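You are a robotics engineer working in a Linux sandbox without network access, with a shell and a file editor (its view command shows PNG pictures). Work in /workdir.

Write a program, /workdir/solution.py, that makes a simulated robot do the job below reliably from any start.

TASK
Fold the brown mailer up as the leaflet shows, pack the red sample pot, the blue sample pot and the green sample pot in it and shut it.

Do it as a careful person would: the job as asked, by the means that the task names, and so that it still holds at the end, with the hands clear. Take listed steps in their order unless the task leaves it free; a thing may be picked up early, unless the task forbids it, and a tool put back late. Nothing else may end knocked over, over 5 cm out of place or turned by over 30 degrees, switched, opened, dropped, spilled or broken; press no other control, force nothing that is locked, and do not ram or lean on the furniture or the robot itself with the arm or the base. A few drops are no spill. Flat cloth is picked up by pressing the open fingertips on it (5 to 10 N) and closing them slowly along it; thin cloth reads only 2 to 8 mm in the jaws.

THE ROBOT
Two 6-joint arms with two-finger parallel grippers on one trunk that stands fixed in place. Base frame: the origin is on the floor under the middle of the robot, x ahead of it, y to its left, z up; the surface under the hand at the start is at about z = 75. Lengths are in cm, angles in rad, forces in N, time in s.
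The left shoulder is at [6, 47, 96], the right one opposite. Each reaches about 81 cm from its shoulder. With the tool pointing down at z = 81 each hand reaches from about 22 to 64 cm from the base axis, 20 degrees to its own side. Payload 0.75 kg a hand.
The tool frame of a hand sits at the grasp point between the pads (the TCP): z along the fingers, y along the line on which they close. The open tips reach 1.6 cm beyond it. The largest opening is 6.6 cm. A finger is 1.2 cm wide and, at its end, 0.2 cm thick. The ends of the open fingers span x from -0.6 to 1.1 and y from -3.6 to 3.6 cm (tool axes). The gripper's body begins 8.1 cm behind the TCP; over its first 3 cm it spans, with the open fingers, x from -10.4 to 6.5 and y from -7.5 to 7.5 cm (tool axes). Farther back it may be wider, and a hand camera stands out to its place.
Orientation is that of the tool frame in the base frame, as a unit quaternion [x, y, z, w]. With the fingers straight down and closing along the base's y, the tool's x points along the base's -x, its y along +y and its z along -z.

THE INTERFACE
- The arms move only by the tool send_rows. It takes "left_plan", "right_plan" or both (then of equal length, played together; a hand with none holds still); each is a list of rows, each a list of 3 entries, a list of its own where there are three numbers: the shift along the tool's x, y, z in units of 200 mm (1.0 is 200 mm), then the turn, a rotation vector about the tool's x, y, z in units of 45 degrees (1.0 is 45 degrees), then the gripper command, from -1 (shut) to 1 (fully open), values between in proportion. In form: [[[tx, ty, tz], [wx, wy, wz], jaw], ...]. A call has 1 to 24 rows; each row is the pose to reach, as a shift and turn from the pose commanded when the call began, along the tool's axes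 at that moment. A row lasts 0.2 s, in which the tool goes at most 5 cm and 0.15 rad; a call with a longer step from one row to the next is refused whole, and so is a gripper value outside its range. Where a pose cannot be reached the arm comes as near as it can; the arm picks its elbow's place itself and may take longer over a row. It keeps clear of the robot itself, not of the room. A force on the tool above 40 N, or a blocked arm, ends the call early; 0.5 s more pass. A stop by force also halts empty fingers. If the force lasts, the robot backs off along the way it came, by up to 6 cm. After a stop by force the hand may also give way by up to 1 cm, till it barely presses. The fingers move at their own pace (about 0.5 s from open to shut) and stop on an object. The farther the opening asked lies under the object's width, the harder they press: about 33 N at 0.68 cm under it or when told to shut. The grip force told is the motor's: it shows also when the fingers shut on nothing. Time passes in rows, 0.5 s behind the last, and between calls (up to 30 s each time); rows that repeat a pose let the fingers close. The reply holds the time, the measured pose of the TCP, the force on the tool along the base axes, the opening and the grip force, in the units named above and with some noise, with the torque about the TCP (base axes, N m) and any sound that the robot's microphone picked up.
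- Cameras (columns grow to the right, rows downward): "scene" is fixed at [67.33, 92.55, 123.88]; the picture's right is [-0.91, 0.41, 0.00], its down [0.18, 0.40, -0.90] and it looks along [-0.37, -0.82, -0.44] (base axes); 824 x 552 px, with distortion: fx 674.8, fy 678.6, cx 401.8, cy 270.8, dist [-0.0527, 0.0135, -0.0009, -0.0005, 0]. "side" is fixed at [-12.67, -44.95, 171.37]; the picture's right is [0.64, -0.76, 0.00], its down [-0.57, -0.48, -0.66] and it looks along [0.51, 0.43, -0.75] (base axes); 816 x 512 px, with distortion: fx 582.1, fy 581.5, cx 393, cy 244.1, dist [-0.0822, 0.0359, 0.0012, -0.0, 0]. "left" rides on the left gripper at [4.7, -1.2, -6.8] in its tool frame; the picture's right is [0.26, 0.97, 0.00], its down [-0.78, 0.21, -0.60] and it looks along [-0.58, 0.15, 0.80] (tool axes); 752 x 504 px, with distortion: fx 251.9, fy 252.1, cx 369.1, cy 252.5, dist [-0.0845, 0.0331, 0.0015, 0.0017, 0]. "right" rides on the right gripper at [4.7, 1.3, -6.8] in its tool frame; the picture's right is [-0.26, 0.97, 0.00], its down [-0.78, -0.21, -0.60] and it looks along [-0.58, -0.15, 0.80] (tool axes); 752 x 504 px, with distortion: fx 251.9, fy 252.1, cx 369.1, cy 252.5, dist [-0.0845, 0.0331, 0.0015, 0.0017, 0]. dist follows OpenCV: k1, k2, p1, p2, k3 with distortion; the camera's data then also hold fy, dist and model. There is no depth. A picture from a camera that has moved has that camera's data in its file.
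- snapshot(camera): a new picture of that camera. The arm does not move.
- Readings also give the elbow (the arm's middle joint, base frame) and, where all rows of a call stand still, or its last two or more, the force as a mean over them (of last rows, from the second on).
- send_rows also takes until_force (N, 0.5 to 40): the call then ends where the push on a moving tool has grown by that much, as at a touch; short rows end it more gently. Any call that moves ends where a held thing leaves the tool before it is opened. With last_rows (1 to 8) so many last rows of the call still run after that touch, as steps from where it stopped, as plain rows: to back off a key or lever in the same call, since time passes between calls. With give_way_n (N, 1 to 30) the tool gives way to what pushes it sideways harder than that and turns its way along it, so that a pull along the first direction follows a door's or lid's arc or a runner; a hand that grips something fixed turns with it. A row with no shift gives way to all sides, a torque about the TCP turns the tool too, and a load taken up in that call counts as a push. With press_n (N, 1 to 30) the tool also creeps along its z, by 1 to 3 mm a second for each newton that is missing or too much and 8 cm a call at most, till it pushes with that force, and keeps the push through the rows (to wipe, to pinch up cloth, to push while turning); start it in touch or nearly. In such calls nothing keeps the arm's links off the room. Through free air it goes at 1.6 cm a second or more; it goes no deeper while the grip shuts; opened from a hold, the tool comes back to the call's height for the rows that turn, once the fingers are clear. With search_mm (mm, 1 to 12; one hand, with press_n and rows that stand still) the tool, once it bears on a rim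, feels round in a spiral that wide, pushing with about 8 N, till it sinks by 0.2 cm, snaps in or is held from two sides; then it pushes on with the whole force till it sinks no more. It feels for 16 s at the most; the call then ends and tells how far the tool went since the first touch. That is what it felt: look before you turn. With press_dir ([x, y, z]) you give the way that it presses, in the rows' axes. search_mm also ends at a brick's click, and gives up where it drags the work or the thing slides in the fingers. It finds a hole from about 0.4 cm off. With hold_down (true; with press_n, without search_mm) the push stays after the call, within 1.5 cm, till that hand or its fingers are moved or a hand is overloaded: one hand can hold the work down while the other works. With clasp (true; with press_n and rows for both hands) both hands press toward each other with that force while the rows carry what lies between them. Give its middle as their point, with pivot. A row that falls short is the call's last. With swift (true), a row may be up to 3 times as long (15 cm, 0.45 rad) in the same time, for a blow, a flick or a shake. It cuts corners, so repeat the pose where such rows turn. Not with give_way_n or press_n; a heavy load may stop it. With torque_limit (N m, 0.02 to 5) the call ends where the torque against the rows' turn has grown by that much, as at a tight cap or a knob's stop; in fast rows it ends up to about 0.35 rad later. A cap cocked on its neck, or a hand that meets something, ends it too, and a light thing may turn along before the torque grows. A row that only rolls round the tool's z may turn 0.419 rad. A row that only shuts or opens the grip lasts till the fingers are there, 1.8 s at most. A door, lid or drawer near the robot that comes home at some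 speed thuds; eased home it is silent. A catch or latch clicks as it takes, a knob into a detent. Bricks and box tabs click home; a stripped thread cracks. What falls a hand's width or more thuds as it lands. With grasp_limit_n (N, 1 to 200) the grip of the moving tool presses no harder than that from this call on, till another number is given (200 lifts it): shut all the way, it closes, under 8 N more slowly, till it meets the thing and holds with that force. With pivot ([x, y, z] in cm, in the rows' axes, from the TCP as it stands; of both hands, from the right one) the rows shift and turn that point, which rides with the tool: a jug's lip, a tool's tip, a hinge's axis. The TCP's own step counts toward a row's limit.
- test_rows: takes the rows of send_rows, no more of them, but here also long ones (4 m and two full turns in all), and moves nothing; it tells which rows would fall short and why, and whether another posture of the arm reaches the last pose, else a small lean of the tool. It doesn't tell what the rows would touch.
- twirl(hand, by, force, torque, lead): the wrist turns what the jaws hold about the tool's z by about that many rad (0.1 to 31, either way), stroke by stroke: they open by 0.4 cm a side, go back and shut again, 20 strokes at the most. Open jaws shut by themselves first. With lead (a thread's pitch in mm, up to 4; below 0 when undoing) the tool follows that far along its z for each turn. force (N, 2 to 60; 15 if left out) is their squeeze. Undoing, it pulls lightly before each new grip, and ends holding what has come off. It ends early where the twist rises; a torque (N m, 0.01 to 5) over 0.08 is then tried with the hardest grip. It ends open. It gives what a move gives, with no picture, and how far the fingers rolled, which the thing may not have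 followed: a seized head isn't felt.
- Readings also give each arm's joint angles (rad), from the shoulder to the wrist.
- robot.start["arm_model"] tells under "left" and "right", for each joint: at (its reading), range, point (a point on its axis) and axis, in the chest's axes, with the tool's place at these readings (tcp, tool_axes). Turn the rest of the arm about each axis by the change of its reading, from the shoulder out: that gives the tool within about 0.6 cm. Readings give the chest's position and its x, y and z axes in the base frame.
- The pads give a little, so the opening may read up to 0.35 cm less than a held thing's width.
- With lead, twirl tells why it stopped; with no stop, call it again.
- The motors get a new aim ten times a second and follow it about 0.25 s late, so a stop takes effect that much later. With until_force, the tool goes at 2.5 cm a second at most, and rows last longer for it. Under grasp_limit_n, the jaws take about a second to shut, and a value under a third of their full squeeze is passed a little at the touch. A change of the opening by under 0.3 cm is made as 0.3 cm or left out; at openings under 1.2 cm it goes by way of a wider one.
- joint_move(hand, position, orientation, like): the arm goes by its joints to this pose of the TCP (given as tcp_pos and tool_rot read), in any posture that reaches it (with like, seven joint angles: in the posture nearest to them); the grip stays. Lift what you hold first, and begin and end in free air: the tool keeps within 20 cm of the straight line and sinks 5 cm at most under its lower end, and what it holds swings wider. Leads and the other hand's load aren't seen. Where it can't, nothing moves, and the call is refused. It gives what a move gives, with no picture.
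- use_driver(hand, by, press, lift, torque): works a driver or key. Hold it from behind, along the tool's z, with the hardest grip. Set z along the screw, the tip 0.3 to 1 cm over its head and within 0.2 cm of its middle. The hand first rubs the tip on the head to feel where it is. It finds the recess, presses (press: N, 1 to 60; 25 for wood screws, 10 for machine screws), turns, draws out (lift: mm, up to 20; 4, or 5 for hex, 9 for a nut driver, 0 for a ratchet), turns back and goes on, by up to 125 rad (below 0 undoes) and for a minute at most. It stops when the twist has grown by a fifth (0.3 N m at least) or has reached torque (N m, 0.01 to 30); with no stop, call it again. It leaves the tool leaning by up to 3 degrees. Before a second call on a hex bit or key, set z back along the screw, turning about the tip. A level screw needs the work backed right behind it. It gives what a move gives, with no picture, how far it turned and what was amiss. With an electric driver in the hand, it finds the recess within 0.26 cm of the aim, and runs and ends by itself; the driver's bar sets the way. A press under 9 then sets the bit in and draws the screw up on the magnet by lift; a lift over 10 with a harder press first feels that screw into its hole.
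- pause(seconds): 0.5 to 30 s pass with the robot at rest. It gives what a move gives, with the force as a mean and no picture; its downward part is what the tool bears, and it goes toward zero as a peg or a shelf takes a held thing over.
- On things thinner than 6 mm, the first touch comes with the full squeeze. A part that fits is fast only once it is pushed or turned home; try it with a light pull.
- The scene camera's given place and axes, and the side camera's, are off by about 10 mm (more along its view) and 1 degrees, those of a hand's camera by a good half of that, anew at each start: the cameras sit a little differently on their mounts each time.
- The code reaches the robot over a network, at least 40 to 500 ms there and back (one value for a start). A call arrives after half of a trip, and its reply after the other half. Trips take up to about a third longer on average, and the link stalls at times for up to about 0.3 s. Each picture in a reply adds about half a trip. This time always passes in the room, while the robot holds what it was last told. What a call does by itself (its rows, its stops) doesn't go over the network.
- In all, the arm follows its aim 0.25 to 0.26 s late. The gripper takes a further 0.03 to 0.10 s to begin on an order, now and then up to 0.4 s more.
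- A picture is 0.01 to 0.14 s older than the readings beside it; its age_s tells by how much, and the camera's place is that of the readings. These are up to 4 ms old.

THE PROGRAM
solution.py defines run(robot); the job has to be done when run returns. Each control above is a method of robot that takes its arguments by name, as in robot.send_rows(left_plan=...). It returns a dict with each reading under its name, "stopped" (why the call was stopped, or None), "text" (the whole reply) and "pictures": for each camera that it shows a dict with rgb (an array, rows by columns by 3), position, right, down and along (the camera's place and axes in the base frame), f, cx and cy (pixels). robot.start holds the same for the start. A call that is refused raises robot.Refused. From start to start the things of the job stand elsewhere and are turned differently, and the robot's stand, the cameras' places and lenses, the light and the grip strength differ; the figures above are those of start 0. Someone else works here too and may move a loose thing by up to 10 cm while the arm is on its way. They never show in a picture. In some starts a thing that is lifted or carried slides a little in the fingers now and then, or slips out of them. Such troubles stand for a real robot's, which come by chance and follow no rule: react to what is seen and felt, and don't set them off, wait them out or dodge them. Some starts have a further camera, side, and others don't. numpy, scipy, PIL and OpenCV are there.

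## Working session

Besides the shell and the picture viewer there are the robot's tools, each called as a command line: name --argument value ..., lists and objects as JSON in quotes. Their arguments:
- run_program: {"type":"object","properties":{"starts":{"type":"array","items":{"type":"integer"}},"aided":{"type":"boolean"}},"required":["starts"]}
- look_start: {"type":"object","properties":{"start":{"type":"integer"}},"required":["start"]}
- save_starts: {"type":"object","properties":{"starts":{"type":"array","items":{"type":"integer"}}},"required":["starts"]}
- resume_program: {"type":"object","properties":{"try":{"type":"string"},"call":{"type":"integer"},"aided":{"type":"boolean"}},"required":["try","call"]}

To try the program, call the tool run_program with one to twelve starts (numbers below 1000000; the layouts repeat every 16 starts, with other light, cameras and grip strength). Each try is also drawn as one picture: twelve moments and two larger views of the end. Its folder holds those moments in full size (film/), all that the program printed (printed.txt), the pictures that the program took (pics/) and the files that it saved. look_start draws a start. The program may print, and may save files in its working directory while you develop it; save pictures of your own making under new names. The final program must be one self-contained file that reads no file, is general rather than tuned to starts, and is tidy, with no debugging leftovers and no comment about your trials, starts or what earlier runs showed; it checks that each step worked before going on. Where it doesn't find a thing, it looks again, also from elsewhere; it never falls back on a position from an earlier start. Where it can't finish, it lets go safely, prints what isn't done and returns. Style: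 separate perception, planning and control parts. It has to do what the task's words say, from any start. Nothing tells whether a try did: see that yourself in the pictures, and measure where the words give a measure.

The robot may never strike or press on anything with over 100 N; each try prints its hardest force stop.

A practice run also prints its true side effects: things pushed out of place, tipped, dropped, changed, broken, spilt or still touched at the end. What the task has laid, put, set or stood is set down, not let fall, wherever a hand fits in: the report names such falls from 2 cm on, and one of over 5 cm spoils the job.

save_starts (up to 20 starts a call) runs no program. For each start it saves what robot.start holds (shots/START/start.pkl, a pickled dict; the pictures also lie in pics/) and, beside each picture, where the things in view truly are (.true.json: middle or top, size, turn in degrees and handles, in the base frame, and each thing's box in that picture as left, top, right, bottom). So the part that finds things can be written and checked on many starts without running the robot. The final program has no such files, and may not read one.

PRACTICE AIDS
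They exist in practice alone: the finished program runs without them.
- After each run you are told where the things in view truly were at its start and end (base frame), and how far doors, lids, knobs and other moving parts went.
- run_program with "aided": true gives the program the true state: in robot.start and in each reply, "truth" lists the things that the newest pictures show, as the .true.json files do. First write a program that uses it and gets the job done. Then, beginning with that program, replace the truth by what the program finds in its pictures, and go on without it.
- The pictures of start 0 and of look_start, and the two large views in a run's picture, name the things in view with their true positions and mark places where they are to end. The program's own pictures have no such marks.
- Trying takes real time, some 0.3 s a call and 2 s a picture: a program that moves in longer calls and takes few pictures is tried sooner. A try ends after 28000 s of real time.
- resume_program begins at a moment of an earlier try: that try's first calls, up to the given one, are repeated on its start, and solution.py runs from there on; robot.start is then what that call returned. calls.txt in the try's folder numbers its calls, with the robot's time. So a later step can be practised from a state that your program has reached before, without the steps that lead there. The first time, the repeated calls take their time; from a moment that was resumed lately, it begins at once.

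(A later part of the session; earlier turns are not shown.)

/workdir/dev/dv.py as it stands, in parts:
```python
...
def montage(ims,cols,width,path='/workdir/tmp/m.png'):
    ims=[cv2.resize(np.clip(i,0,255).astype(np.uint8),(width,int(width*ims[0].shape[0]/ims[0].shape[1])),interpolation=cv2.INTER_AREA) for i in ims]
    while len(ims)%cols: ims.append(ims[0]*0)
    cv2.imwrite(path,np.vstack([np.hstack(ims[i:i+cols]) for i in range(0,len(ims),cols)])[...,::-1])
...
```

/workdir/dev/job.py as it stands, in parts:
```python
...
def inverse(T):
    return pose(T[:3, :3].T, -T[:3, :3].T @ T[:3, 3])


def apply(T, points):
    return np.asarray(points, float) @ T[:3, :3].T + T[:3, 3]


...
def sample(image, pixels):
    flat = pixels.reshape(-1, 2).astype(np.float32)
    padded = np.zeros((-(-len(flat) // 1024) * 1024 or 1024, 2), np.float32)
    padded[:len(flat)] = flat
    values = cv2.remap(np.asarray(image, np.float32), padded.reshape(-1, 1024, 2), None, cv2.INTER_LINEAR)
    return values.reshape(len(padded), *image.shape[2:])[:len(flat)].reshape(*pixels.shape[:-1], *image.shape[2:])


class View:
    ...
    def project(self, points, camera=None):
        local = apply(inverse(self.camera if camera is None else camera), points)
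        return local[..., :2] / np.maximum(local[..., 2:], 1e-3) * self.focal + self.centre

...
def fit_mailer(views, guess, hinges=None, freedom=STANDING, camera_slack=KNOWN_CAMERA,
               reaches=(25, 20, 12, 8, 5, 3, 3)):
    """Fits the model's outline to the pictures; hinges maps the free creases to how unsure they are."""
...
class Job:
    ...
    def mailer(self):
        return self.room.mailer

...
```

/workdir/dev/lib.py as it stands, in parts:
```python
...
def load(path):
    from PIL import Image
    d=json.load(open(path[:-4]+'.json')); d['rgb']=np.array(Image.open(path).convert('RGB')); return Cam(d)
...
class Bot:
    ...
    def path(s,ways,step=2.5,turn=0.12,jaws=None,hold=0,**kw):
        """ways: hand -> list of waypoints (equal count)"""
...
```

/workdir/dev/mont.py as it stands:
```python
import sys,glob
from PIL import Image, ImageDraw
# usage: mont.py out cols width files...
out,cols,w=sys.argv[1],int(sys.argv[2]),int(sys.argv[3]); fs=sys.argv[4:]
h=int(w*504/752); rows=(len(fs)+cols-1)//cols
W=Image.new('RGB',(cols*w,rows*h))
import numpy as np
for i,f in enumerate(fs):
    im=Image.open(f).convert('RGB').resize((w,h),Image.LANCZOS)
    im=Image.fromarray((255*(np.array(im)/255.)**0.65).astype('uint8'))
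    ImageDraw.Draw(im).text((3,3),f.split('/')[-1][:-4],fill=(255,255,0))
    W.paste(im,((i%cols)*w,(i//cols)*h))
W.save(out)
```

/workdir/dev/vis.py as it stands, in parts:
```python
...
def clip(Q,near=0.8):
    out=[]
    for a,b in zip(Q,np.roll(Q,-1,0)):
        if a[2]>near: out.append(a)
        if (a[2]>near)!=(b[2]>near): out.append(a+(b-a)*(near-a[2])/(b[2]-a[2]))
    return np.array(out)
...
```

```bash
cd /workdir; sed -n 320,620p src/f_job.py
```

```text
            self.look(self.left)
        if self.mailer.angles[wall] < 70:
            raise Trouble(f"the {wall} wall does not stay up")

    # ---- holding and carrying the mailer by its front wall

    def take_hold(self, hand, hold, goal):
        """Takes the front wall between the fingers, in a posture that serves at the goal too."""
        self.reach(hand, [*placed(self.mailer.place, hold), Way(goal @ hold[-1].pose, 0.0)])
        if not 0.1 < hand.grip() < 0.7:
            raise Trouble("the fingers missed the front wall")
        self.holder = hand

    def carry(self, goal):
        """Takes the held mailer to a place, just clear of the table."""
        hand = self.holder
        grip = inverse(self.mailer.place) @ hand.way.pose
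        grip[:3, :3] = fingers_along(grip[:3, 2] * [0, 1, 1], grip[:3, 1] * [1, 0, 0])
        places = [shifted(place, 0.7 * UP) for place in (self.mailer.place, *self.room.slide_route(goal), goal)]
        hand.follow([Way(place @ grip, 0.0) for place in places], step=1.2, turn=0.06)
        hand.settle(0.2)
        hand.shift(-0.8 * UP, step=0.3)
        self.room.mailer, self.held_at = self.mailer.placed(goal), goal
        if hand.width() < 0.1:
            self.holder = None
            raise Trouble("the mailer slipped out of the fingers")

    def move_to(self, spot, side):
        """Sets the mailer down at a spot, with the hand that holds it or else the one on this side."""
        if not self.holder:
            self.take_hold(self.hand_on(side), wall_hold(side, 0.8, 40, 180), spot)
        self.carry(spot)
        self.let_go(self.holder)

    def hold_at(self, side, hold, goal, bent):
        """Has the other hand hold the mailer at a place for work on this side."""
        hand, worker = self.hand_on(-side), self.hand_on(side)
        if self.holder or self.room.best_posture(hand, placed(self.mailer.place, hold))[1] < 0.3:
            self.move_to(on_table(*spot_of(goal)), side)
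            self.room.mailer = self.mailer.folded(lying_flat(self.mailer.angles))
        self.park(worker)
        self.take_hold(hand, hold, goal)
        self.carry(goal)
        self.room.mailer = self.mailer.folded(bent)
        self.check_hold(side)

    def check_hold(self, side):
        """Looks at the held mailer from this side, and puts it right where it has slid in the fingers."""
        for _ in range(3):
            self.look_from(side)
            distance, angle = apart(self.mailer.place, self.held_at)
            if distance < 1.2 and angle < 0.07:
                return
            self.carry(self.held_at)
        raise Trouble("the mailer does not follow the hand that holds it")

    # ---- the side walls

    def tip_up(self, side):
        """Raises this side of the mailer off the table, so that the hand there gets at its ears and under its strip."""
        if self.holder is self.hand_on(-side) and self.mailer.direction(0, side, 0)[2] > 0.12:
            return
        shape, (tilt, bent) = self.mailer.angles, tipping(side, self.mailer.angles)
        paths = [ear_fold(end, side, shape[wall]) for end, wall in END_NAMES.items()]
        work = Work(self.hand_on(-side), balanced_holds(-side, tilt), self.hand_on(side), [*paths, strip_raise(side)])
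        place, hold = self.room.choose_place((37, 17, 0), shape | bent, work, tilt)
        self.hold_at(side, placed(tilt, hold[:-1]), place, bent)

    @staticmethod
    def pinch_flap(hand, ways, width):
        """Pushes a flap over and pinches it toward its panel."""
        hand.follow(ways, step=0.4)
        hand.follow([Way(ways[-1].pose, width)], rest=5)

    @staticmethod
    def leave_flap(hand, ways):
        hand.follow(eased(ways[-1:]), rest=2)
        hand.follow(eased(ways[-2:-5:-1]), step=0.5)
        hand.shift(-5 * hand.way.pose[:3, 2])

    def fold_ear(self, end, side):
        hand, wall, ear = self.hand_on(side), END_NAMES[end], ear_name(end, side)
        self.tip_up(side)
        ways = self.reach(hand, *(placed(self.mailer.place, ear_fold(end, side, self.mailer.angles[wall], lean))
                                  for lean in (64, 60)))
        self.expect({ear: 92, wall: 88}, {ear: 25, wall: 88})
        self.pinch_flap(hand, ways, 1.2)
        self.link.wait(8)
        self.leave_flap(hand, ways)
        self.check_hold(side)
        if self.mailer.angles[ear] < 70:
            raise Trouble(f"the {ear} does not stay folded")

    def raise_strip(self, side):
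        hand = self.hand_on(side)
        self.tip_up(side)
        ways = self.reach(hand, *(placed(self.mailer.place, strip_raise(side, lean)) for lean in (70, 66, 74)))
        self.expect(*(strip_shape(side, *angles) for angles in ((53, 80), (25, 35), (0, 0))))
        hand.follow(ways, step=1.0)
        self.link.wait(10)
        hand.follow(eased(ways[-2:2:-1]), step=1.0)
        hand.shift(self.mailer.direction(0, 4 * side, 1))
        self.look_from(side)

    def set_level(self, side):
        shape = self.mailer.angles | lying_flat(self.mailer.angles)
        work = Work(self.hand_on(-side), aside_holds(-side), self.hand_on(side), [strip_roll(side)])
        place, hold = self.room.choose_place((36, 17, 15) if side < 0 else (38, 16, 0), shape, work)
        self.hold_at(side, hold, place, {})

    def roll_strip(self, side):
        hand = self.hand_on(side)
        ways = self.reach(hand, placed(self.mailer.place, strip_roll(side)))
        self.expect(*(strip_shape(side, *angles) for angles in ((90, 270), (52, 152), (53, 80))))
        hand.follow(ways, step=0.5)
        hand.squeeze(8)
        hand.change(push=-24 * UP, rest=4)
        hand.change(push=np.zeros(3))
        hand.squeeze(200, hand.width())
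        self.let_go(hand)
        self.look_from(side)

    def lock_side(self, side):
        """Folds the outer wall up and rolls the inner wall over the ears into its slots."""
        if self.mailer.angles[part_name(side, "outer")] < 35:
            self.raise_strip(side)
        if self.mailer.angles[part_name(side, "outer")] < 35:
            raise Trouble(f"the {SIDE_NAMES[side]} wall does not stay up")
        if not self.mailer.locked(side):
            self.set_level(side)
            self.roll_strip(side)
        if not self.mailer.locked(side):
            raise Trouble(f"the {SIDE_NAMES[side]} wall did not lock")
        self.room.mailer = self.mailer.folded(strip_shape(side, 90, 270))

    # ---- the pots

    def make_room(self):
        """Leaves the tray standing free where the hands have room to pack and shut it."""
        unheld = [setting_down(pot_release(colour)) for colour in COLOURS]
        work = Work(self.right, [wing_fold(-1)], self.left, [tuck_roll(), wing_fold(1)],
                    [*unheld, shutting(tray_shape() | {"tuck": 72})])
        liked = (37, max(17, self.room.board[:, 1].max() + 17), 5)
        place, _ = self.room.without(*COLOURS).choose_place(liked, self.mailer.angles, work)
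        if self.holder or max(apart(place, self.mailer.place)) > 0.03:
            inside = {colour: apply(inverse(self.mailer.place), self.room.pots.pop(colour))
                      for colour in COLOURS if self.room.packed(colour)}
            self.move_to(place, 1)
            self.park(self.right)
            self.look(self.left)
            self.room.pots |= {colour: self.mailer.point(*pot) for colour, pot in inside.items()}

    def take_pot(self, hand, colour, ways):
        """Looks at the pot from just above it and takes it; False if it stands elsewhere by now."""
        planned = self.room.pots[colour]
        self.travel(hand, self.room.without(colour).best_posture(hand, ways)[0], POT_OPENING)
        hand.trim()
        hand.settle()
        if not self.spot_pot(self.view(hand), colour, planned, 14):
            raise Trouble(f"the {colour} pot is not where it was")
        moved = self.room.pots[colour] - planned
        if np.linalg.norm(moved) > 1.2:
            return False
        hand.follow([Way(shifted(way.pose, moved), way.width) for way in ways[:2]], step=1.0)
        hand.settle()
        if not 3.2 < hand.grip() < 4.2:
            raise Trouble(f"the fingers missed the {colour} pot")
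        return True

    def put_pot(self, hand, colour, release, rise):
        """Carries the held pot over and sets it down; where that fails, puts it back."""
        trail = [hand.way.pose, shifted(hand.way.pose, rise * UP)]
        del self.room.pots[colour]
        try:
            hand.follow([Way(trail[-1], 0.0)], step=1.0)
            route = self.room.pot_route(hand, release)
            hand.follow([Way(T, 0.0) for T in route], step=1.6, turn=0.08)
            trail += route
            if hand.width() < 3.2:
                raise Trouble(f"the {colour} pot slipped out of the fingers")
            hand.settle()
            if hand is self.left and not self.mailer_stays(hand):
                raise Trouble("the mailer has been moved")
            hand.follow([Way(shifted(release, UP), 0.0)], step=1.0)
            hand.settle()
        except Trouble:
            hand.follow([Way(T, 0.0) for T in trail[::-1]], step=1.2, turn=0.08)
            raise
        else:
            hand.shift(-1.15 * UP, step=0.25)
        finally:
            self.room.pots[colour] = self.room.pot_top(hand.tip()[:3, 3])
            hand.change(width=POT_LOOSE, rest=3)
            hand.shift(7 * UP, step=1.0)

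    def mailer_stays(self, hand):
        """Whether the mailer, seen past a held pot, is still where it was."""
        fit = fit_mailer([self.view(hand).hide(np.array([[*hand.tip()[:3, 3], 3.0]]))], self.mailer)
        return fit.match > 0.85 and apart(fit.mailer.place, self.mailer.place)[0] < 0.8

    def pack(self, colour):
        """The left hand packs the pot; one that it cannot reach is first set nearer by the right hand."""
        self.make_room()
        for _ in range(5):
            if self.room.packed(colour):
                return
            hand, ways = self.room.choose_transfer(colour)
            self.park(self.room.other(hand))
            if self.take_pot(hand, colour, ways):
                self.put_pot(hand, colour, ways[-1].pose, 8.0 if hand is self.left else 1.8)
                if not self.spot_pot(self.view(hand), colour, self.room.pots[colour], 8):
                    raise Trouble(f"the {colour} pot is not where it was set down")
        raise Trouble(f"the {colour} pot does not get into the mailer")

    # ---- the lid

    def upright_lid(self):
        return self.mailer.carrying("lid", {"back": 90, "lid": 0})

    def roll_tuck(self):
        hand = self.left
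        ways = self.reach(hand, *(placed(self.upright_lid(), tuck_roll(lean)) for lean in (76, 84)))
        if hand.grip() < 0.1:
            raise Trouble("the fingers missed the tuck flap")
        hand.follow(ways, step=1.0)
        self.link.wait(10)
        hand.follow(ways[-2:4:-1], step=1.0)
        self.let_go(hand)
        self.room.mailer = self.mailer.folded({"tuck": 72})

    def fold_wing(self, side):
        """Pinches a wing against the lid and presses the mailer down by it; gives the way back."""
        hand = self.hand_on(side)
        ways = self.reach(hand, *(placed(self.upright_lid(), wing_fold(side, lean)) for lean in (72, 64, 80)))
        self.room.mailer = self.mailer.folded({part_name(side, "wing"): 100})
        self.pinch_flap(hand, ways, 0.9)
        hand.change(push=-8 * UP)
        return ways

    def fold_flaps(self):
        """Folds the tuck flap and the wings; one hand always holds the lid for the other."""
        self.make_room()
        self.expect({"lid": 0})
        self.look(self.left)
        wings, angles = [part_name(side, "wing") for side in SIDE_NAMES], self.mailer.angles
        self.expect(*({"lid": 0, "tuck": tuck, wings[0]: left, wings[1]: right}
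                      for tuck in (72, 0) for left in (100, 0) for right in (100, 0)))
        if angles[wings[1]] > 30:
            self.fold_wing(-1)
        else:
            self.reach(self.right, *(placed(self.upright_lid(), lid_hold(-1, lean)) for lean in (75, 65)))
            if self.right.grip() < 0.1:
                raise Trouble("the fingers missed the lid")
            self.right.change(push=-8 * UP)
        if angles["tuck"] < 55:
            self.roll_tuck()
        left_way = self.fold_wing(1)
        self.let_go(self.right, 9)
        right_way = self.fold_wing(-1)
        self.link.wait(10)
        self.leave_flap(self.left, left_way)
        self.leave_flap(self.right, right_way)
        self.park(self.right)
        self.look_from(1)
        if self.mailer.angles["tuck"] < 55 or min(self.mailer.angles[wing] for wing in wings) < 80:
            raise Trouble("the lid's flaps do not stay folded")

    def shut(self):
        hand, angles = self.left, self.mailer.angles
        ways = self.reach(hand, placed(self.mailer.place, shutting(angles)))
        self.expect(*({"back": 90, "lid": lid, "tuck": tuck} for lid, tuck in ((90, 90), (70, 95), (45, 72), (20, 72))))
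        hand.follow(ways, step=0.5, turn=0.06)
        self.link.wait(25)
        hand.let_up()
        self.look_from(1)
        if self.mailer.angles["lid"] < 82:
            raise Trouble("the lid does not stay shut")
        self.park(hand)


def run(robot):
    job = Job(robot)
    steps = job.steps()
    for index, (_, step) in enumerate(steps):
        if not job.attempt(step):
            print("Not done: " + "; ".join(name for name, _ in steps[index:]) + ".")
            return
    print("The mailer is folded, packed and shut.")
```

```bash
cd /workdir; ls runs | tail -12; cat runs/049_start2/log.txt | cut -c1-260 | head -40; ls runs/049_start2; ls tmp | head -100; cat dev/show.sh dev/pics.sh
```

```text
044_start0
044_start4
045_start0
045_start4
045_start9
046_start12
046_start2
046_start3
046_start9
047_start3
048_start2
049_start2
   TRUE [37.3, 14.0] -6.0 tilt0 front=89 back=82 lbe=6 lfe=4 rbe=90 rfe=90 ro=90 rt=69 ri=108
  [358] before r tip [-0.1 -8.7  2.7] err [0. 0. 0.] felt [-0. -1. -1.] w 1.14
  [359] sq F=7.2 r tip [-0.  -8.7  2.7] err [-0.1  0.   0. ] felt [-1. -1.  0.] w 0.9
   TRUE [37.4, 14.1] -5.0 tilt0 front=90 back=82 lbe=6 lfe=4 rbe=90 rfe=90 ro=90 rt=68 ri=112
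  [361] push8 F=7.0 r tip [-0.4 -8.8  2.4] err [0.3 0.2 0.3] felt [-2. -2. -0.] w 0.93
   TRUE [37.3, 14.0] -6.0 tilt0 front=90 back=83 lbe=6 lfe=4 rbe=90 rfe=90 ro=90 rt=68 ri=112
  [363] push14 F=7.3 r tip [-1.2 -9.   1.9] err [1.1 0.4 0.8] felt [-1. -1. -2.] w 0.9
   TRUE [37.0, 13.8] -8.0 tilt0 front=90 back=83 lbe=6 lfe=4 rbe=90 rfe=90 ro=90 rt=68 ri=112
  [365] push20 F=7.6 r tip [-2.  -9.2  1.3] err [1.9 0.5 1.4] felt [-1. -1. -1.] w 0.93
   TRUE [36.8, 13.6] -10.0 tilt0 front=90 back=83 lbe=6 lfe=4 rbe=90 rfe=90 ro=90 rt=69 ri=111
  [367] push26 F=8.0 r tip [-2.5 -9.2  0.9] err [2.4 0.6 1.8] felt [-2. -1. -3.] w 0.93
   TRUE [36.7, 13.5] -10.0 tilt0 front=90 back=83 lbe=6 lfe=4 rbe=90 rfe=90 ro=90 rt=69 ri=111
  [369] full F=31.8 r tip [-2.5 -9.2  0.9] err [2.4 0.6 1.8] felt [-2. -1. -3.] w 0.87
   TRUE [36.7, 13.5] -10.0 tilt0 front=89 back=83 lbe=6 lfe=4 rbe=90 rfe=90 ro=90 rt=69 ri=111
  [378] look#8 m=0.99 e=244 [37.6 13.9 -6.8] tilt [-1.9 -1.4] front=92 back=87 lid=-4 tuck=3 lbe=5 lfe=6 lw=-3 rbe=91 rfe=90 rw=4 ro=50 rt=79 ri=22 | TRUE [37.3, 13.8] -7.0 tilt2 front=89 back=83 lbe=6 lfe=4 lo=2 rbe=90 rfe=89 ro=52 rt=38 ri=66
FAILED j.held_at=j.mailer.place; lock_test(j,-1); assert j.mailer.locked(-1) AssertionError() []
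   TRUE [37.3, 13.8] -7.0 tilt2 front=89 back=83 lbe=6 lfe=4 lo=2 rbe=90 rfe=89 ro=52 rt=38 ri=66
calls.txt
fail.pkl
film
film.png
log.txt
look008.pkl
o001.jpg
o002.jpg
o003.jpg
o004.jpg
o005.jpg
o006.jpg
o007.jpg
o008.jpg
o009.jpg
pics
printed.txt
solution.py
a.py
a.txt
all_left.png
all_right.png
all_scene.png
all_side.png
b.txt
cal.pkl
e1.py
fits.pkl
lay.py
leaf.png
lst.py
m.png
p1.py
p2.py
p3.py
p4.py
p5.py
p6.py
p7.py
p8.py
rect.py
rect2.py
src_dual
sysid.py
sysid2.py
t1.py
t2.py
t3.py
t4.py
t5.py
t6.py
v1.py
v2.py
#!/bin/bash
# show.sh: logs of the newest run; pictures: pics.sh
cd /workdir; N=$(ls runs | sort | tail -1 | cut -d_ -f1); for R in runs/${N}_*; do echo "#### $R"; if [ -n "$1" ]; then grep -E "$1" $R/log.txt; else cat $R/log.txt; fi | tail -${2:-200} | cut -c1-260; grep -A12 Traceback $R/printed.txt; done
#!/bin/bash
# pics.sh n cols width [start]: last n overlays of each start of the newest run
cd /workdir; N=$(ls runs | sort | tail -1 | cut -d_ -f1); python3 dev/mont.py tmp/m.png ${2:-3} ${3:-520} $(for R in runs/${N}_start${4:-*}; do ls $R/o*.jpg | tail -${1:-3}; done)
```

```bash
cd /workdir; python3 - <<'E'
import pickle,sys
sys.path.insert(0,'dev')
import harness
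j,n,t=pickle.load(open('runs/046_start2/fail.pkl','rb'))
for k,v in t.items():
    if 'pot' in k or 'mailer' in k or 'wall' in k or 'ear' in k or 'lid' in k or 'tuck' in k or 'leaf' in k: print(k,{a:b for a,b in v.items() if a not in('name','box')})
E
```

```text
brown mailer {'centre': [37.3, 14.0, 75.2], 'size': [18.6, 11.8, 0.3], 'yaw': -96.0, 'tilt': 0, 'foot_top_z': [75.0, 75.3]}
red sample pot {'centre': [34.4, -21.1, 77.2], 'size': [3.8, 3.8, 3.4], 'yaw': -8.0, 'tilt': 0, 'foot_top_z': [75.5, 78.9]}
blue sample pot {'centre': [35.4, -13.8, 77.2], 'size': [3.8, 3.8, 3.4], 'yaw': -8.0, 'tilt': 0, 'foot_top_z': [75.5, 78.9]}
green sample pot {'centre': [36.3, -6.7, 77.2], 'size': [3.8, 3.8, 3.4], 'yaw': -8.0, 'tilt': 0, 'foot_top_z': [75.5, 78.9]}
back wall {'centre': [43.6, 13.4, 78.3], 'moves': 'turns', 'axis': [-0.1, -1.0, 0.0], 'pivot': [43.2, 13.4, 75.2], 'now': 81.9, 'shut_open': [90.0, 0.0]}
left outer wall {'centre': [38.6, 26.5, 75.2], 'moves': 'turns', 'axis': [1.0, -0.1, 0.0], 'pivot': [38.3, 23.3, 75.2], 'now': 0.6, 'shut_open': [90.0, 0.0]}
left back ear {'centre': [44.5, 24.8, 78.2], 'handles': [[44.4, 26.9, 77.8]], 'moves': 'turns', 'axis': [0.18, -0.01, 0.98], 'pivot': [44.5, 22.2, 78.3], 'now': 5.5, 'shut_open': [90.0, 0.0]}
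front wall {'centre': [31.4, 14.6, 78.3], 'moves': 'turns', 'axis': [0.1, 1.0, 0.0], 'pivot': [31.5, 14.6, 75.2], 'now': 89.4, 'shut_open': [90.0, 0.0]}
left wall top {'centre': [38.9, 29.9, 75.2], 'moves': 'turns', 'axis': [1.0, -0.1, 0.0], 'pivot': [38.9, 29.6, 75.2], 'now': 1.2, 'shut_open': [90.0, 0.0]}
left front ear {'centre': [32.8, 26.1, 78.2], 'handles': [[33.1, 28.2, 77.8]], 'moves': 'turns', 'axis': [0.01, 0.0, -1.0], 'pivot': [32.3, 23.6, 78.4], 'now': 3.8, 'shut_open': [90.0, 0.0]}
lid {'centre': [45.2, 13.1, 87.0], 'moves': 'turns', 'axis': [-0.1, -0.99, 0.0], 'pivot': [44.1, 13.2, 81.3], 'now': -0.8, 'shut_open': [90.0, 0.0]}
left inner wall {'centre': [39.1, 33.2, 75.3], 'handles': [[39.4, 35.6, 75.5]], 'moves': 'turns', 'axis': [0.99, -0.11, 0.0], 'pivot': [38.8, 30.2, 75.2], 'now': 1.3, 'shut_open': [90.0, 0.0]}
right outer wall {'centre': [36.4, 4.7, 78.3], 'moves': 'turns', 'axis': [-1.0, 0.1, 0.0], 'pivot': [36.4, 4.7, 75.2], 'now': 89.8, 'shut_open': [90.0, 0.0]}
right back ear {'centre': [40.1, 4.7, 78.5], 'handles': [[38.0, 4.9, 78.4]], 'moves': 'turns', 'axis': [-0.14, 0.01, -0.99], 'pivot': [42.8, 4.4, 78.3], 'now': 89.9, 'shut_open': [90.0, 0.0]}
right inner wall {'centre': [36.5, 5.5, 78.6], 'handles': [[36.5, 5.7, 76.3]], 'moves': 'turns', 'axis': [-1.0, 0.1, 0.0], 'pivot': [36.5, 5.3, 81.7], 'now': 107.6, 'shut_open': [90.0, 0.0]}
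right wall top {'centre': [36.4, 5.0, 81.6], 'moves': 'turns', 'axis': [-1.0, 0.1, 0.0], 'pivot': [36.4, 4.7, 81.5], 'now': 68.8, 'shut_open': [90.0, 0.0]}
right front ear {'centre': [33.1, 5.4, 78.2], 'handles': [[35.2, 5.2, 77.8]], 'moves': 'turns', 'axis': [-0.01, 0.0, 1.0], 'pivot': [30.5, 5.7, 78.4], 'now': 89.9, 'shut_open': [90.0, 0.0]}
right lid wing {'centre': [43.9, 2.8, 87.1], 'handles': [[43.9, 0.5, 88.3]], 'moves': 'turns', 'axis': [-0.15, 0.02, -0.99], 'pivot': [44.1, 5.1, 86.9], 'now': 0.1, 'shut_open': [90.0, 0.0]}
tuck flap {'centre': [45.4, 15.6, 96.3], 'handles': [[45.8, 15.7, 98.3]], 'moves': 'turns', 'axis': [-0.1, -0.99, 0.08], 'pivot': [44.9, 15.4, 93.6], 'now': 0.0, 'shut_open': [90.0, 0.0]}
left lid wing {'centre': [46.3, 23.6, 87.0], 'handles': [[46.7, 25.9, 88.2]], 'moves': 'turns', 'axis': [0.19, -0.01, 0.98], 'pivot': [46.0, 21.3, 86.8], 'now': 0.5, 'shut_open': [90.0, 0.0]}
```

```bash
cd /workdir; python3 dev/mont.py tmp/m.png 3 560 runs/049_start2/o00[1-9].jpg; cat runs/049_start2/printed.txt | head; cat runs/048_start2/log.txt | cut -c1-230 | tail -40
```

```text
  [365] look#1 m=1.00 e=251 [37.7 14.1 -6.2] tilt [-1.4  0.5] front=92 back=86 lid=-4 tuck=3 lbe=5 lfe=6 lw=-3 rbe=91 rfe=90 rw=4 ro=51 rt=76 ri=22 | TRUE [37.3, 14.0] -6.0 tilt0 front=90 back=82 lbe=6 lfe=4 rbe=88 rfe=90 ro=52 rt
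== R.change(width=0.0,rest=4); j.let_go(R); j.look_from(-1) done: call 366 t=689 cpu=1
  place [36.  12.5  8. ]
  [378] grip l tip [-5.9  3.   3.4] err [0.  0.  0.1] felt [0. 0. 5.] w 0.18
  [385] look#2 m=1.00 e=213 [36.1 12.6  9. ] tilt [-0.5  0.4] front=92 back=84 lid=-4 tuck=3 lbe=5 lfe=6 lw=-3 rbe=91 rfe=90 rw=4 ro=51 rt=76 ri=22 | TRUE [35.5, 12.4] 9.0 tilt0 front=90 back=81 lbe=6 lfe=4 rbe=88 rfe=89 ro=52 rt=
  [401] look#3 m=1.00 e=231 [36.2 12.4 10. ] tilt [-1.2  0.4] front=92 back=92 lid=-4 tuck=3 lbe=5 lfe=6 lw=-3 rbe=91 rfe=90 rw=4 ro=50 rt=75 ri=22 | TRUE [35.9, 12.4] 10.0 tilt0 front=90 back=89 lbe=6 lfe=4 rbe=87 rfe=87 ro=52 rt
FAILED <function steps.<locals>.stage.<locals>.f at 0x7f446809b240> Trouble('the right wall did not lock') ['lock_side:1936']
   TRUE [35.9, 12.4] 10.0 tilt0 front=90 back=89 lbe=6 lfe=4 rbe=87 rfe=87 ro=52 rt=38 ri=62
```

View /workdir/tmp/m.png

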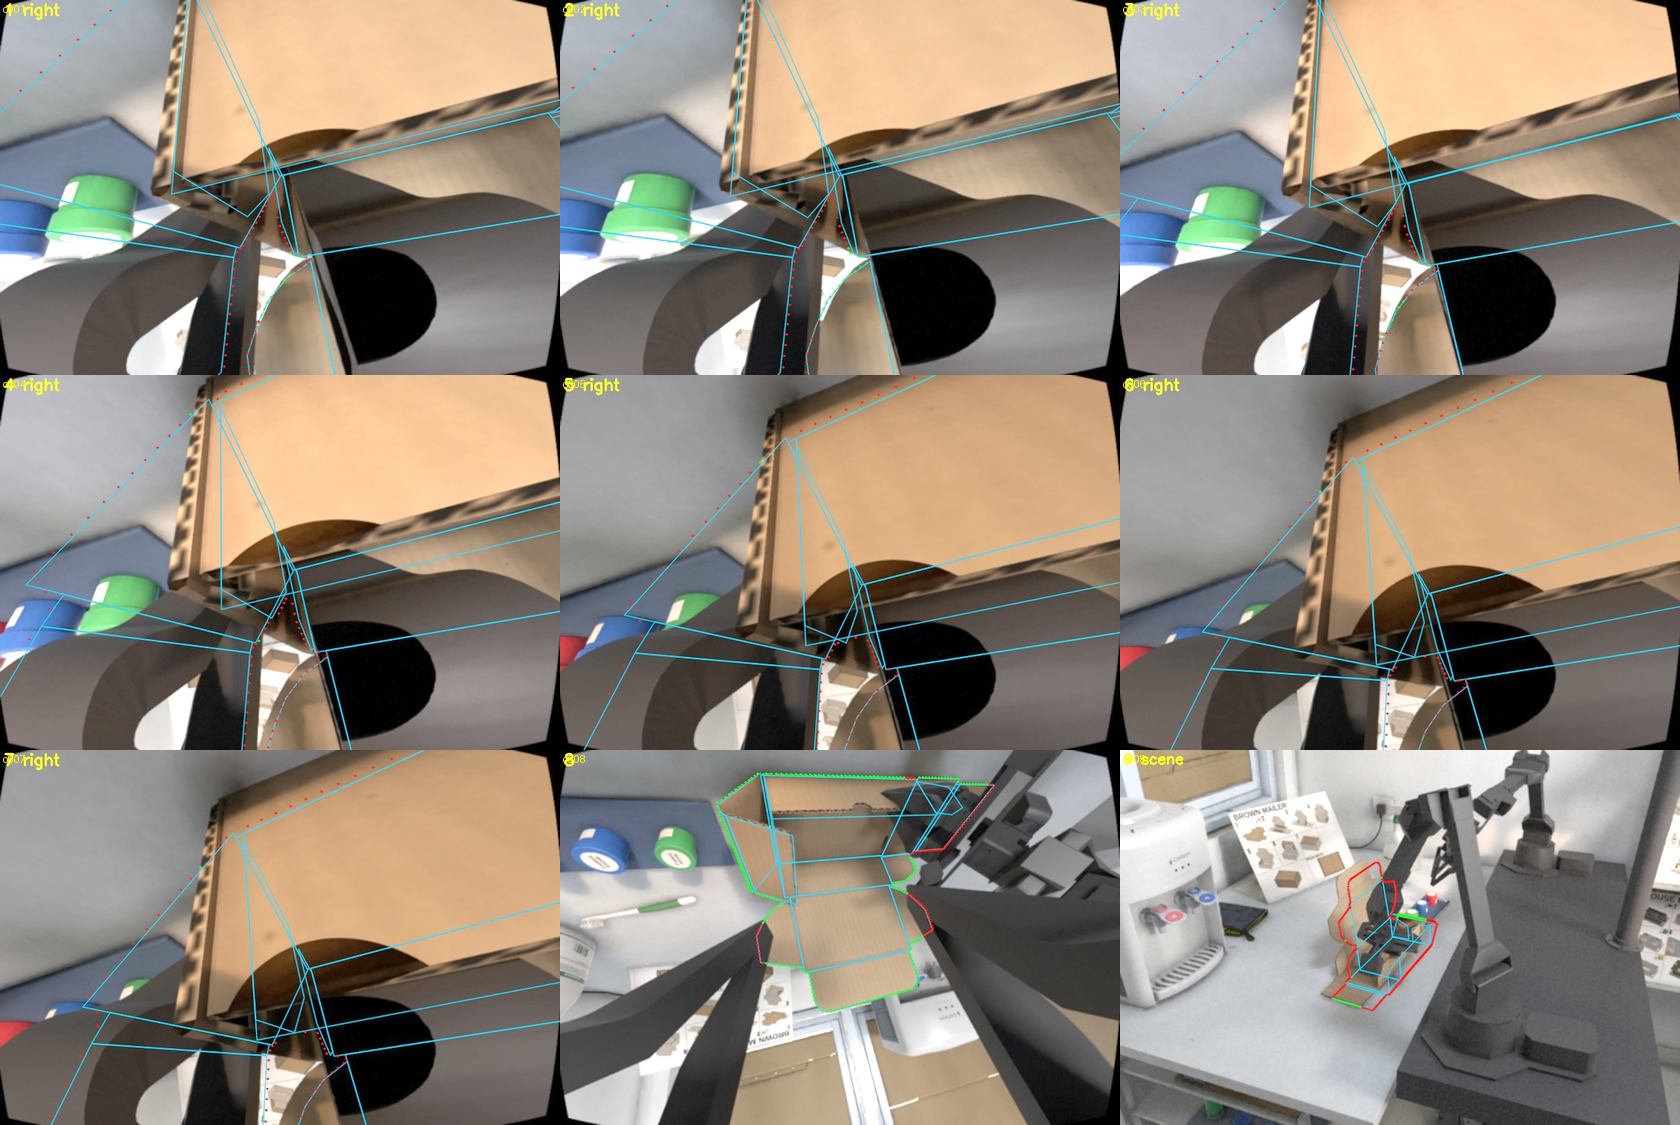

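View /workdir/tmp/leaf.png

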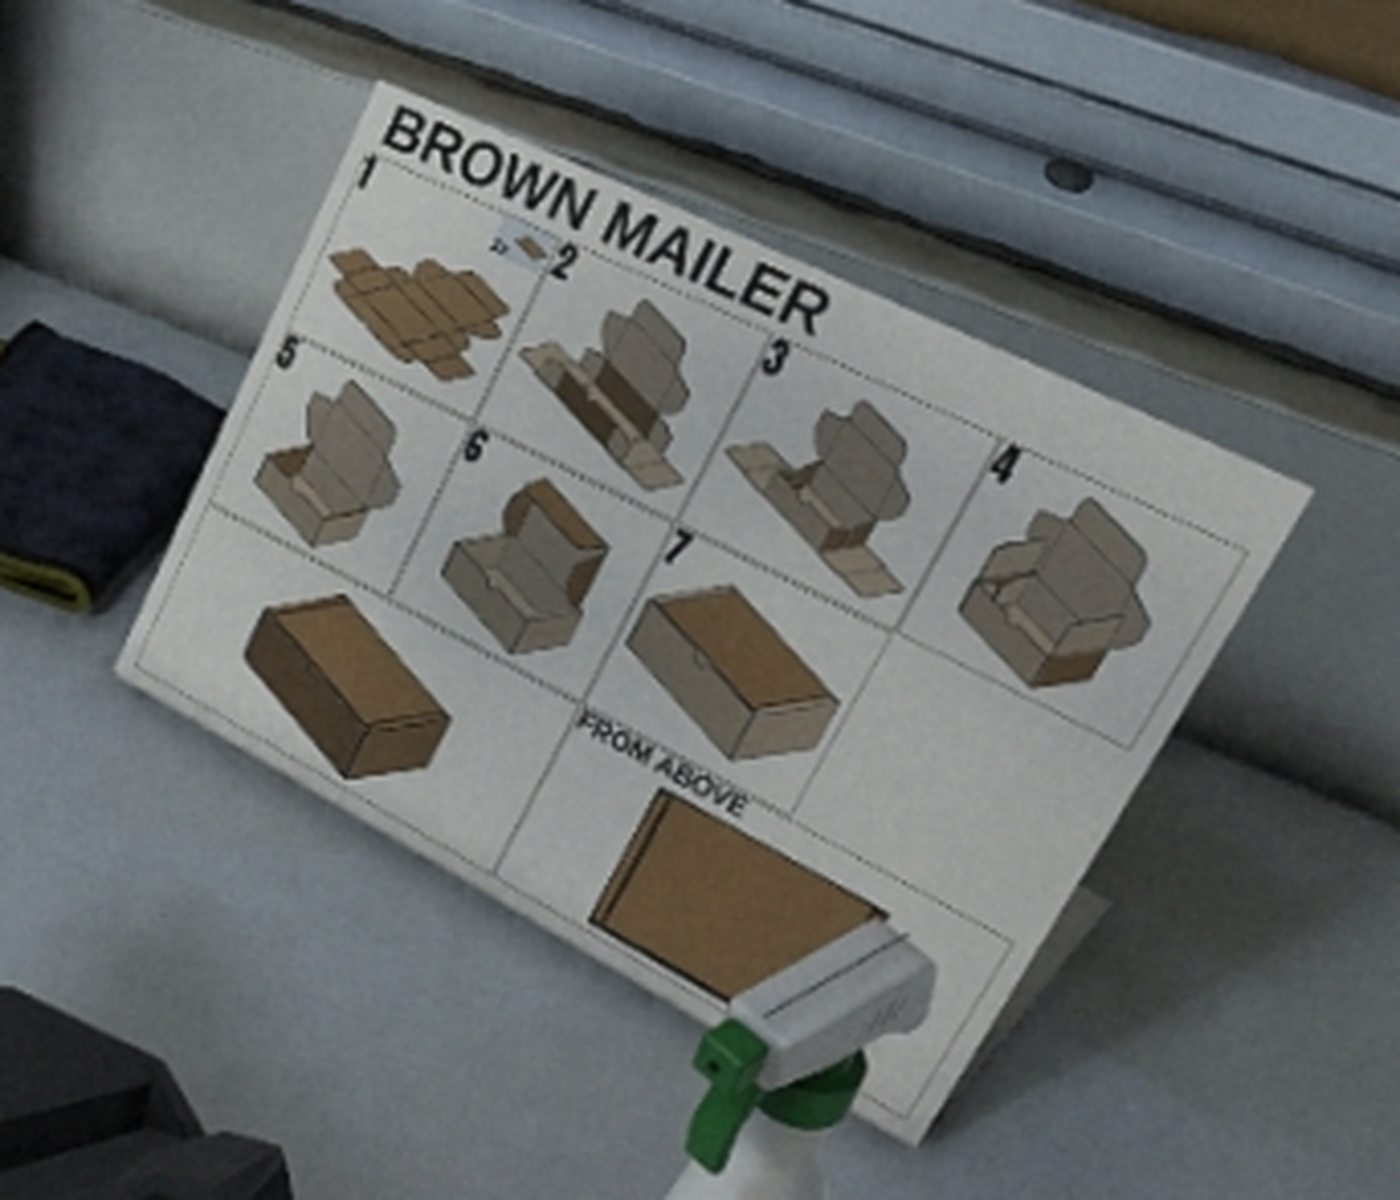

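```bash
cd /workdir; ls runs/046_start2 | head -60; cat dev/dv.py; cat dev/ed.py; cat tmp/p8.py | head -30
```

```text
calls.txt
fail.pkl
film
film.png
fit001.pkl
fit002.pkl
fit003.pkl
fit004.pkl
fit005.pkl
fit006.pkl
fit007.pkl
fit008.pkl
fit009.pkl
fit010.pkl
fit011.pkl
fit012.pkl
fit013.pkl
fit014.pkl
fit015.pkl
fit016.pkl
fit017.pkl
fit018.pkl
fit019.pkl
fit020.pkl
fit021.pkl
fit022.pkl
fit023.pkl
fit024.pkl
fit025.pkl
fit026.pkl
fit027.pkl
fit028.pkl
fit029.pkl
fit030.pkl
fit031.pkl
fit032.pkl
fit033.pkl
fit034.pkl
fit035.pkl
fit036.pkl
fit037.pkl
fit038.pkl
fit040.pkl
fit041.pkl
fit042.pkl
fit043.pkl
fit044.pkl
fit046.pkl
log.txt
o001.jpg
o002.jpg
o003.jpg
o004.jpg
o005.jpg
o006.jpg
o007.jpg
o008.jpg
o009.jpg
o010.jpg
o011.jpg
"""development helpers"""
import sys,pickle,json,glob,time,os
sys.path.insert(0,'/workdir/dev')
from job import *
np.set_printoptions(precision=2,suppress=True,linewidth=170)
def start(i): return pickle.load(open(f'/workdir/shots/{i}/start.pkl','rb'))
def truth(i):
    T={}
    for f in glob.glob(f'/workdir/shots/{i}/pics/*.true.json'):
        for t in json.load(open(f))['things']: T[t['name']]=t
    return T
def true_place(t): return on_table(*t['centre'][:2],t['yaw']+90)
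def xyh(M): return np.array([M[0,3],M[1,3],heading_of(M)])
def montage(ims,cols,width,path='/workdir/tmp/m.png'):
    ims=[cv2.resize(np.clip(i,0,255).astype(np.uint8),(width,int(width*ims[0].shape[0]/ims[0].shape[1])),interpolation=cv2.INTER_AREA) for i in ims]
    while len(ims)%cols: ims.append(ims[0]*0)
    cv2.imwrite(path,np.vstack([np.hstack(ims[i:i+cols]) for i in range(0,len(ims),cols)])[...,::-1])
def draw(v,m,cam=None,wire=True):
    cam=v.camera if cam is None else cam
    im=np.ascontiguousarray(np.clip(v.rgb*min(2.5,150/v.white),0,255).astype(np.uint8))
    if wire:
        for n,p in PANELS.items():
            c=in_front(apply(inverse(cam)@m.frames[n],at_height(p.corners,0)))
            if len(c)>2: cv2.polylines(im,[np.round(v.project(c,np.eye(4))*8).astype(np.int32)],True,(0,200,255),1,cv2.LINE_AA,3)
    _,W,p,n=outline(v,m,cam); e,ok=card_edges(v,p,n,3)
    for q,o in zip(p,ok): cv2.circle(im,tuple((q*8).astype(int)),9,(0,255,0) if o else (255,0,0),-1,cv2.LINE_AA,3)
    return im
def near(ways,angles,lim=0.8,rmin=0.0):
    """closest panel per gripper part"""
    m=Mailer(np.eye(4),angles); trees={n:cKDTree(m.points([n])) for n in PANELS}; out=[]
    for i,w in enumerate(ways):
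        b=gripper_balls(w.pose,w.width); k=np.arange(len(b)); parts={'f+':(GRIPPER[:,4]>0)&(b[:,3]>rmin),'f-':(GRIPPER[:,4]<0)&(b[:,3]>rmin),'rail':(k>=FINGER_BALLS)&(k<FINGER_BALLS+14),'cam':(k>=FINGER_BALLS+14)&(k<FINGER_BALLS+18),'dum':(k>=FINGER_BALLS+18)&(k<FINGER_BALLS+23),'wr':k>=FINGER_BALLS+23}
        s=[f'{p}/{n}:{g:.1f}' for p,sel in parts.items() for n,t in trees.items() if (g:=(t.query(b[sel,:3])[0]-b[sel,3]).min()-0.15)<lim]
        if s: print(i,*s)
def why(room,hand,ways,others=None):
    """components of a path's margin, for each posture"""
    for q in hand.arm.postures(ways[0].pose):
        c=np.full(5,99.); q0=q; msg=''
        for i,way in enumerate([ways[0],*subdivide(ways[0],ways[1:],5.0,0.3)]):
            f=hand.posture(way.pose,q)
            if f is None or np.abs(f-q).max()>0.9: msg=f'breaks at {i}: {q} -> {hand.arm.postures(way.pose)}'; break
            q=f; b=hand.arm.balls(q,way.width)
            c=np.minimum(c,[15*hand.within_limits(q),7*abs(q[4])-0.5,room.fixed_gap(b,False),room.FAR-(b[:,0]+b[:,3]).max(),99 if others is None else room.ball_gap(b,others)])
        print('  ',hand.name,q0.round(1),'lim/sing/fixed/far/other',c.round(1),msg[:150])
"""tiny edit helpers for the src files"""
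import glob
def find(t):
    c=[(p,open(p).read()) for p in sorted(glob.glob('/workdir/src/*.py'))]; c=[(p,s) for p,s in c if t in s]
    assert len(c)==1 and c[0][1].count(t)==1,(t,[(p,s.count(t)) for p,s in c]); return c[0]
def rep(a,b):
    p,s=find(a); open(p,'w').write(s.replace(a,b))
def span(s,head):
    i=s.index(head); i=s.rfind('\n',0,i)+1; ind=len(s[i:])-len(s[i:].lstrip(' ')); j=s.index('\n',i)+1; end=j
    while j<len(s):
        k=s.find('\n',j); k=len(s) if k<0 else k+1; l=s[j:k]
        if l.strip():
            if len(l)-len(l.lstrip(' '))<=ind: break
            end=k
        j=k
    return i,end
def fn(head,new):
    """replaces the def that starts with head"""
    p,s=find(head); i,j=span(s,head); open(p,'w').write(s[:i]+new.strip('\n')+'\n'+s[j:])
def drop(head):
    p,s=find(head); i,j=span(s,head); open(p,'w').write(s[:i]+s[j:].lstrip('\n'))
def after(head,new):
    p,s=find(head); i,j=span(s,head); gap='\n' if new.strip('\n').startswith(' ') else '\n\n'; open(p,'w').write(s[:j]+gap+new.strip('\n')+'\n'+s[j:])
def show(*heads):
    for head in heads: p,s=find(head); i,j=span(s,head); print(s[i:j])
import sys; sys.path.insert(0,'/workdir/dev')
from dv import *
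for i in (9,3):
    j,n,T=pickle.load(open(f'runs/046_start{i}/fail.pkl','rb')); m=j.mailer; U=m.carrying('back',{'back':90})
    for nm,P in (('way',j.right.way.pose),('tip',j.right.tip())):
        L=inverse(U)@P; print(i,nm,L[:3,3],L[:3,2],np.degrees(np.arccos(-L[2,2])).round(1),j.right.width(),j.right.read('grip_force'))
    print([(k,v['centre'],v.get('now')) for k,v in T.items() if k in('back wall','right back ear')])
A={'back':90,'front':90}
for lean in (52,58,63,68,72):
    print(lean); near(ear_fold(1,-1,lean)[-5:],A|{'right back ear':130},0.8,0.5)
for w in ear_fold(1,-1): print(w.pose[:3,3],round(w.width,2),w.push)
```

```bash
cd /workdir; cat > tmp/t7.py <<'E'
import sys; sys.path.insert(0,'/workdir/dev')
from dv import *
ims=[]
for f in sorted(glob.glob('runs/046_start*/fit0[01]*.pkl'))[::5][:12]:
    views,guess,a,k=pickle.load(open(f,'rb'))
    fit=fit_mailer(views,guess,*a,**k); v=views[0]; v.camera=fit.cameras[0]
    if fit.match<0.97 or v.camera[2,3]>115: continue
    for side in (1,-1):
        uu,vv=np.meshgrid(np.arange(-6.5,6.5,0.02),np.arange(7.6,10.0,0.02)*side)
        g=apply(fit.mailer.place,np.stack([uu,vv,uu*0+0.3],-1))
        im=np.clip(sample(v.rgb,v.project(g))*150/v.white,0,255).astype(np.uint8)
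        for y in (8.3,8.6,8.9,9.3): cv2.line(im,(0,int((y-7.6)/0.02)),(40,int((y-7.6)/0.02)),(0,255,255),1);cv2.line(im,(300,int((y-7.6)/0.02)),(350,int((y-7.6)/0.02)),(0,255,255),1)
        cv2.putText(im,str(apply(inverse(fit.mailer.place),v.camera[:3,3]).round()),(200,15),0,0.5,(255,255,0),1)
        ims.append(im)
montage(ims[:16],2,650)
E
python3 tmp/t7.py
```

```text
(no output)
```

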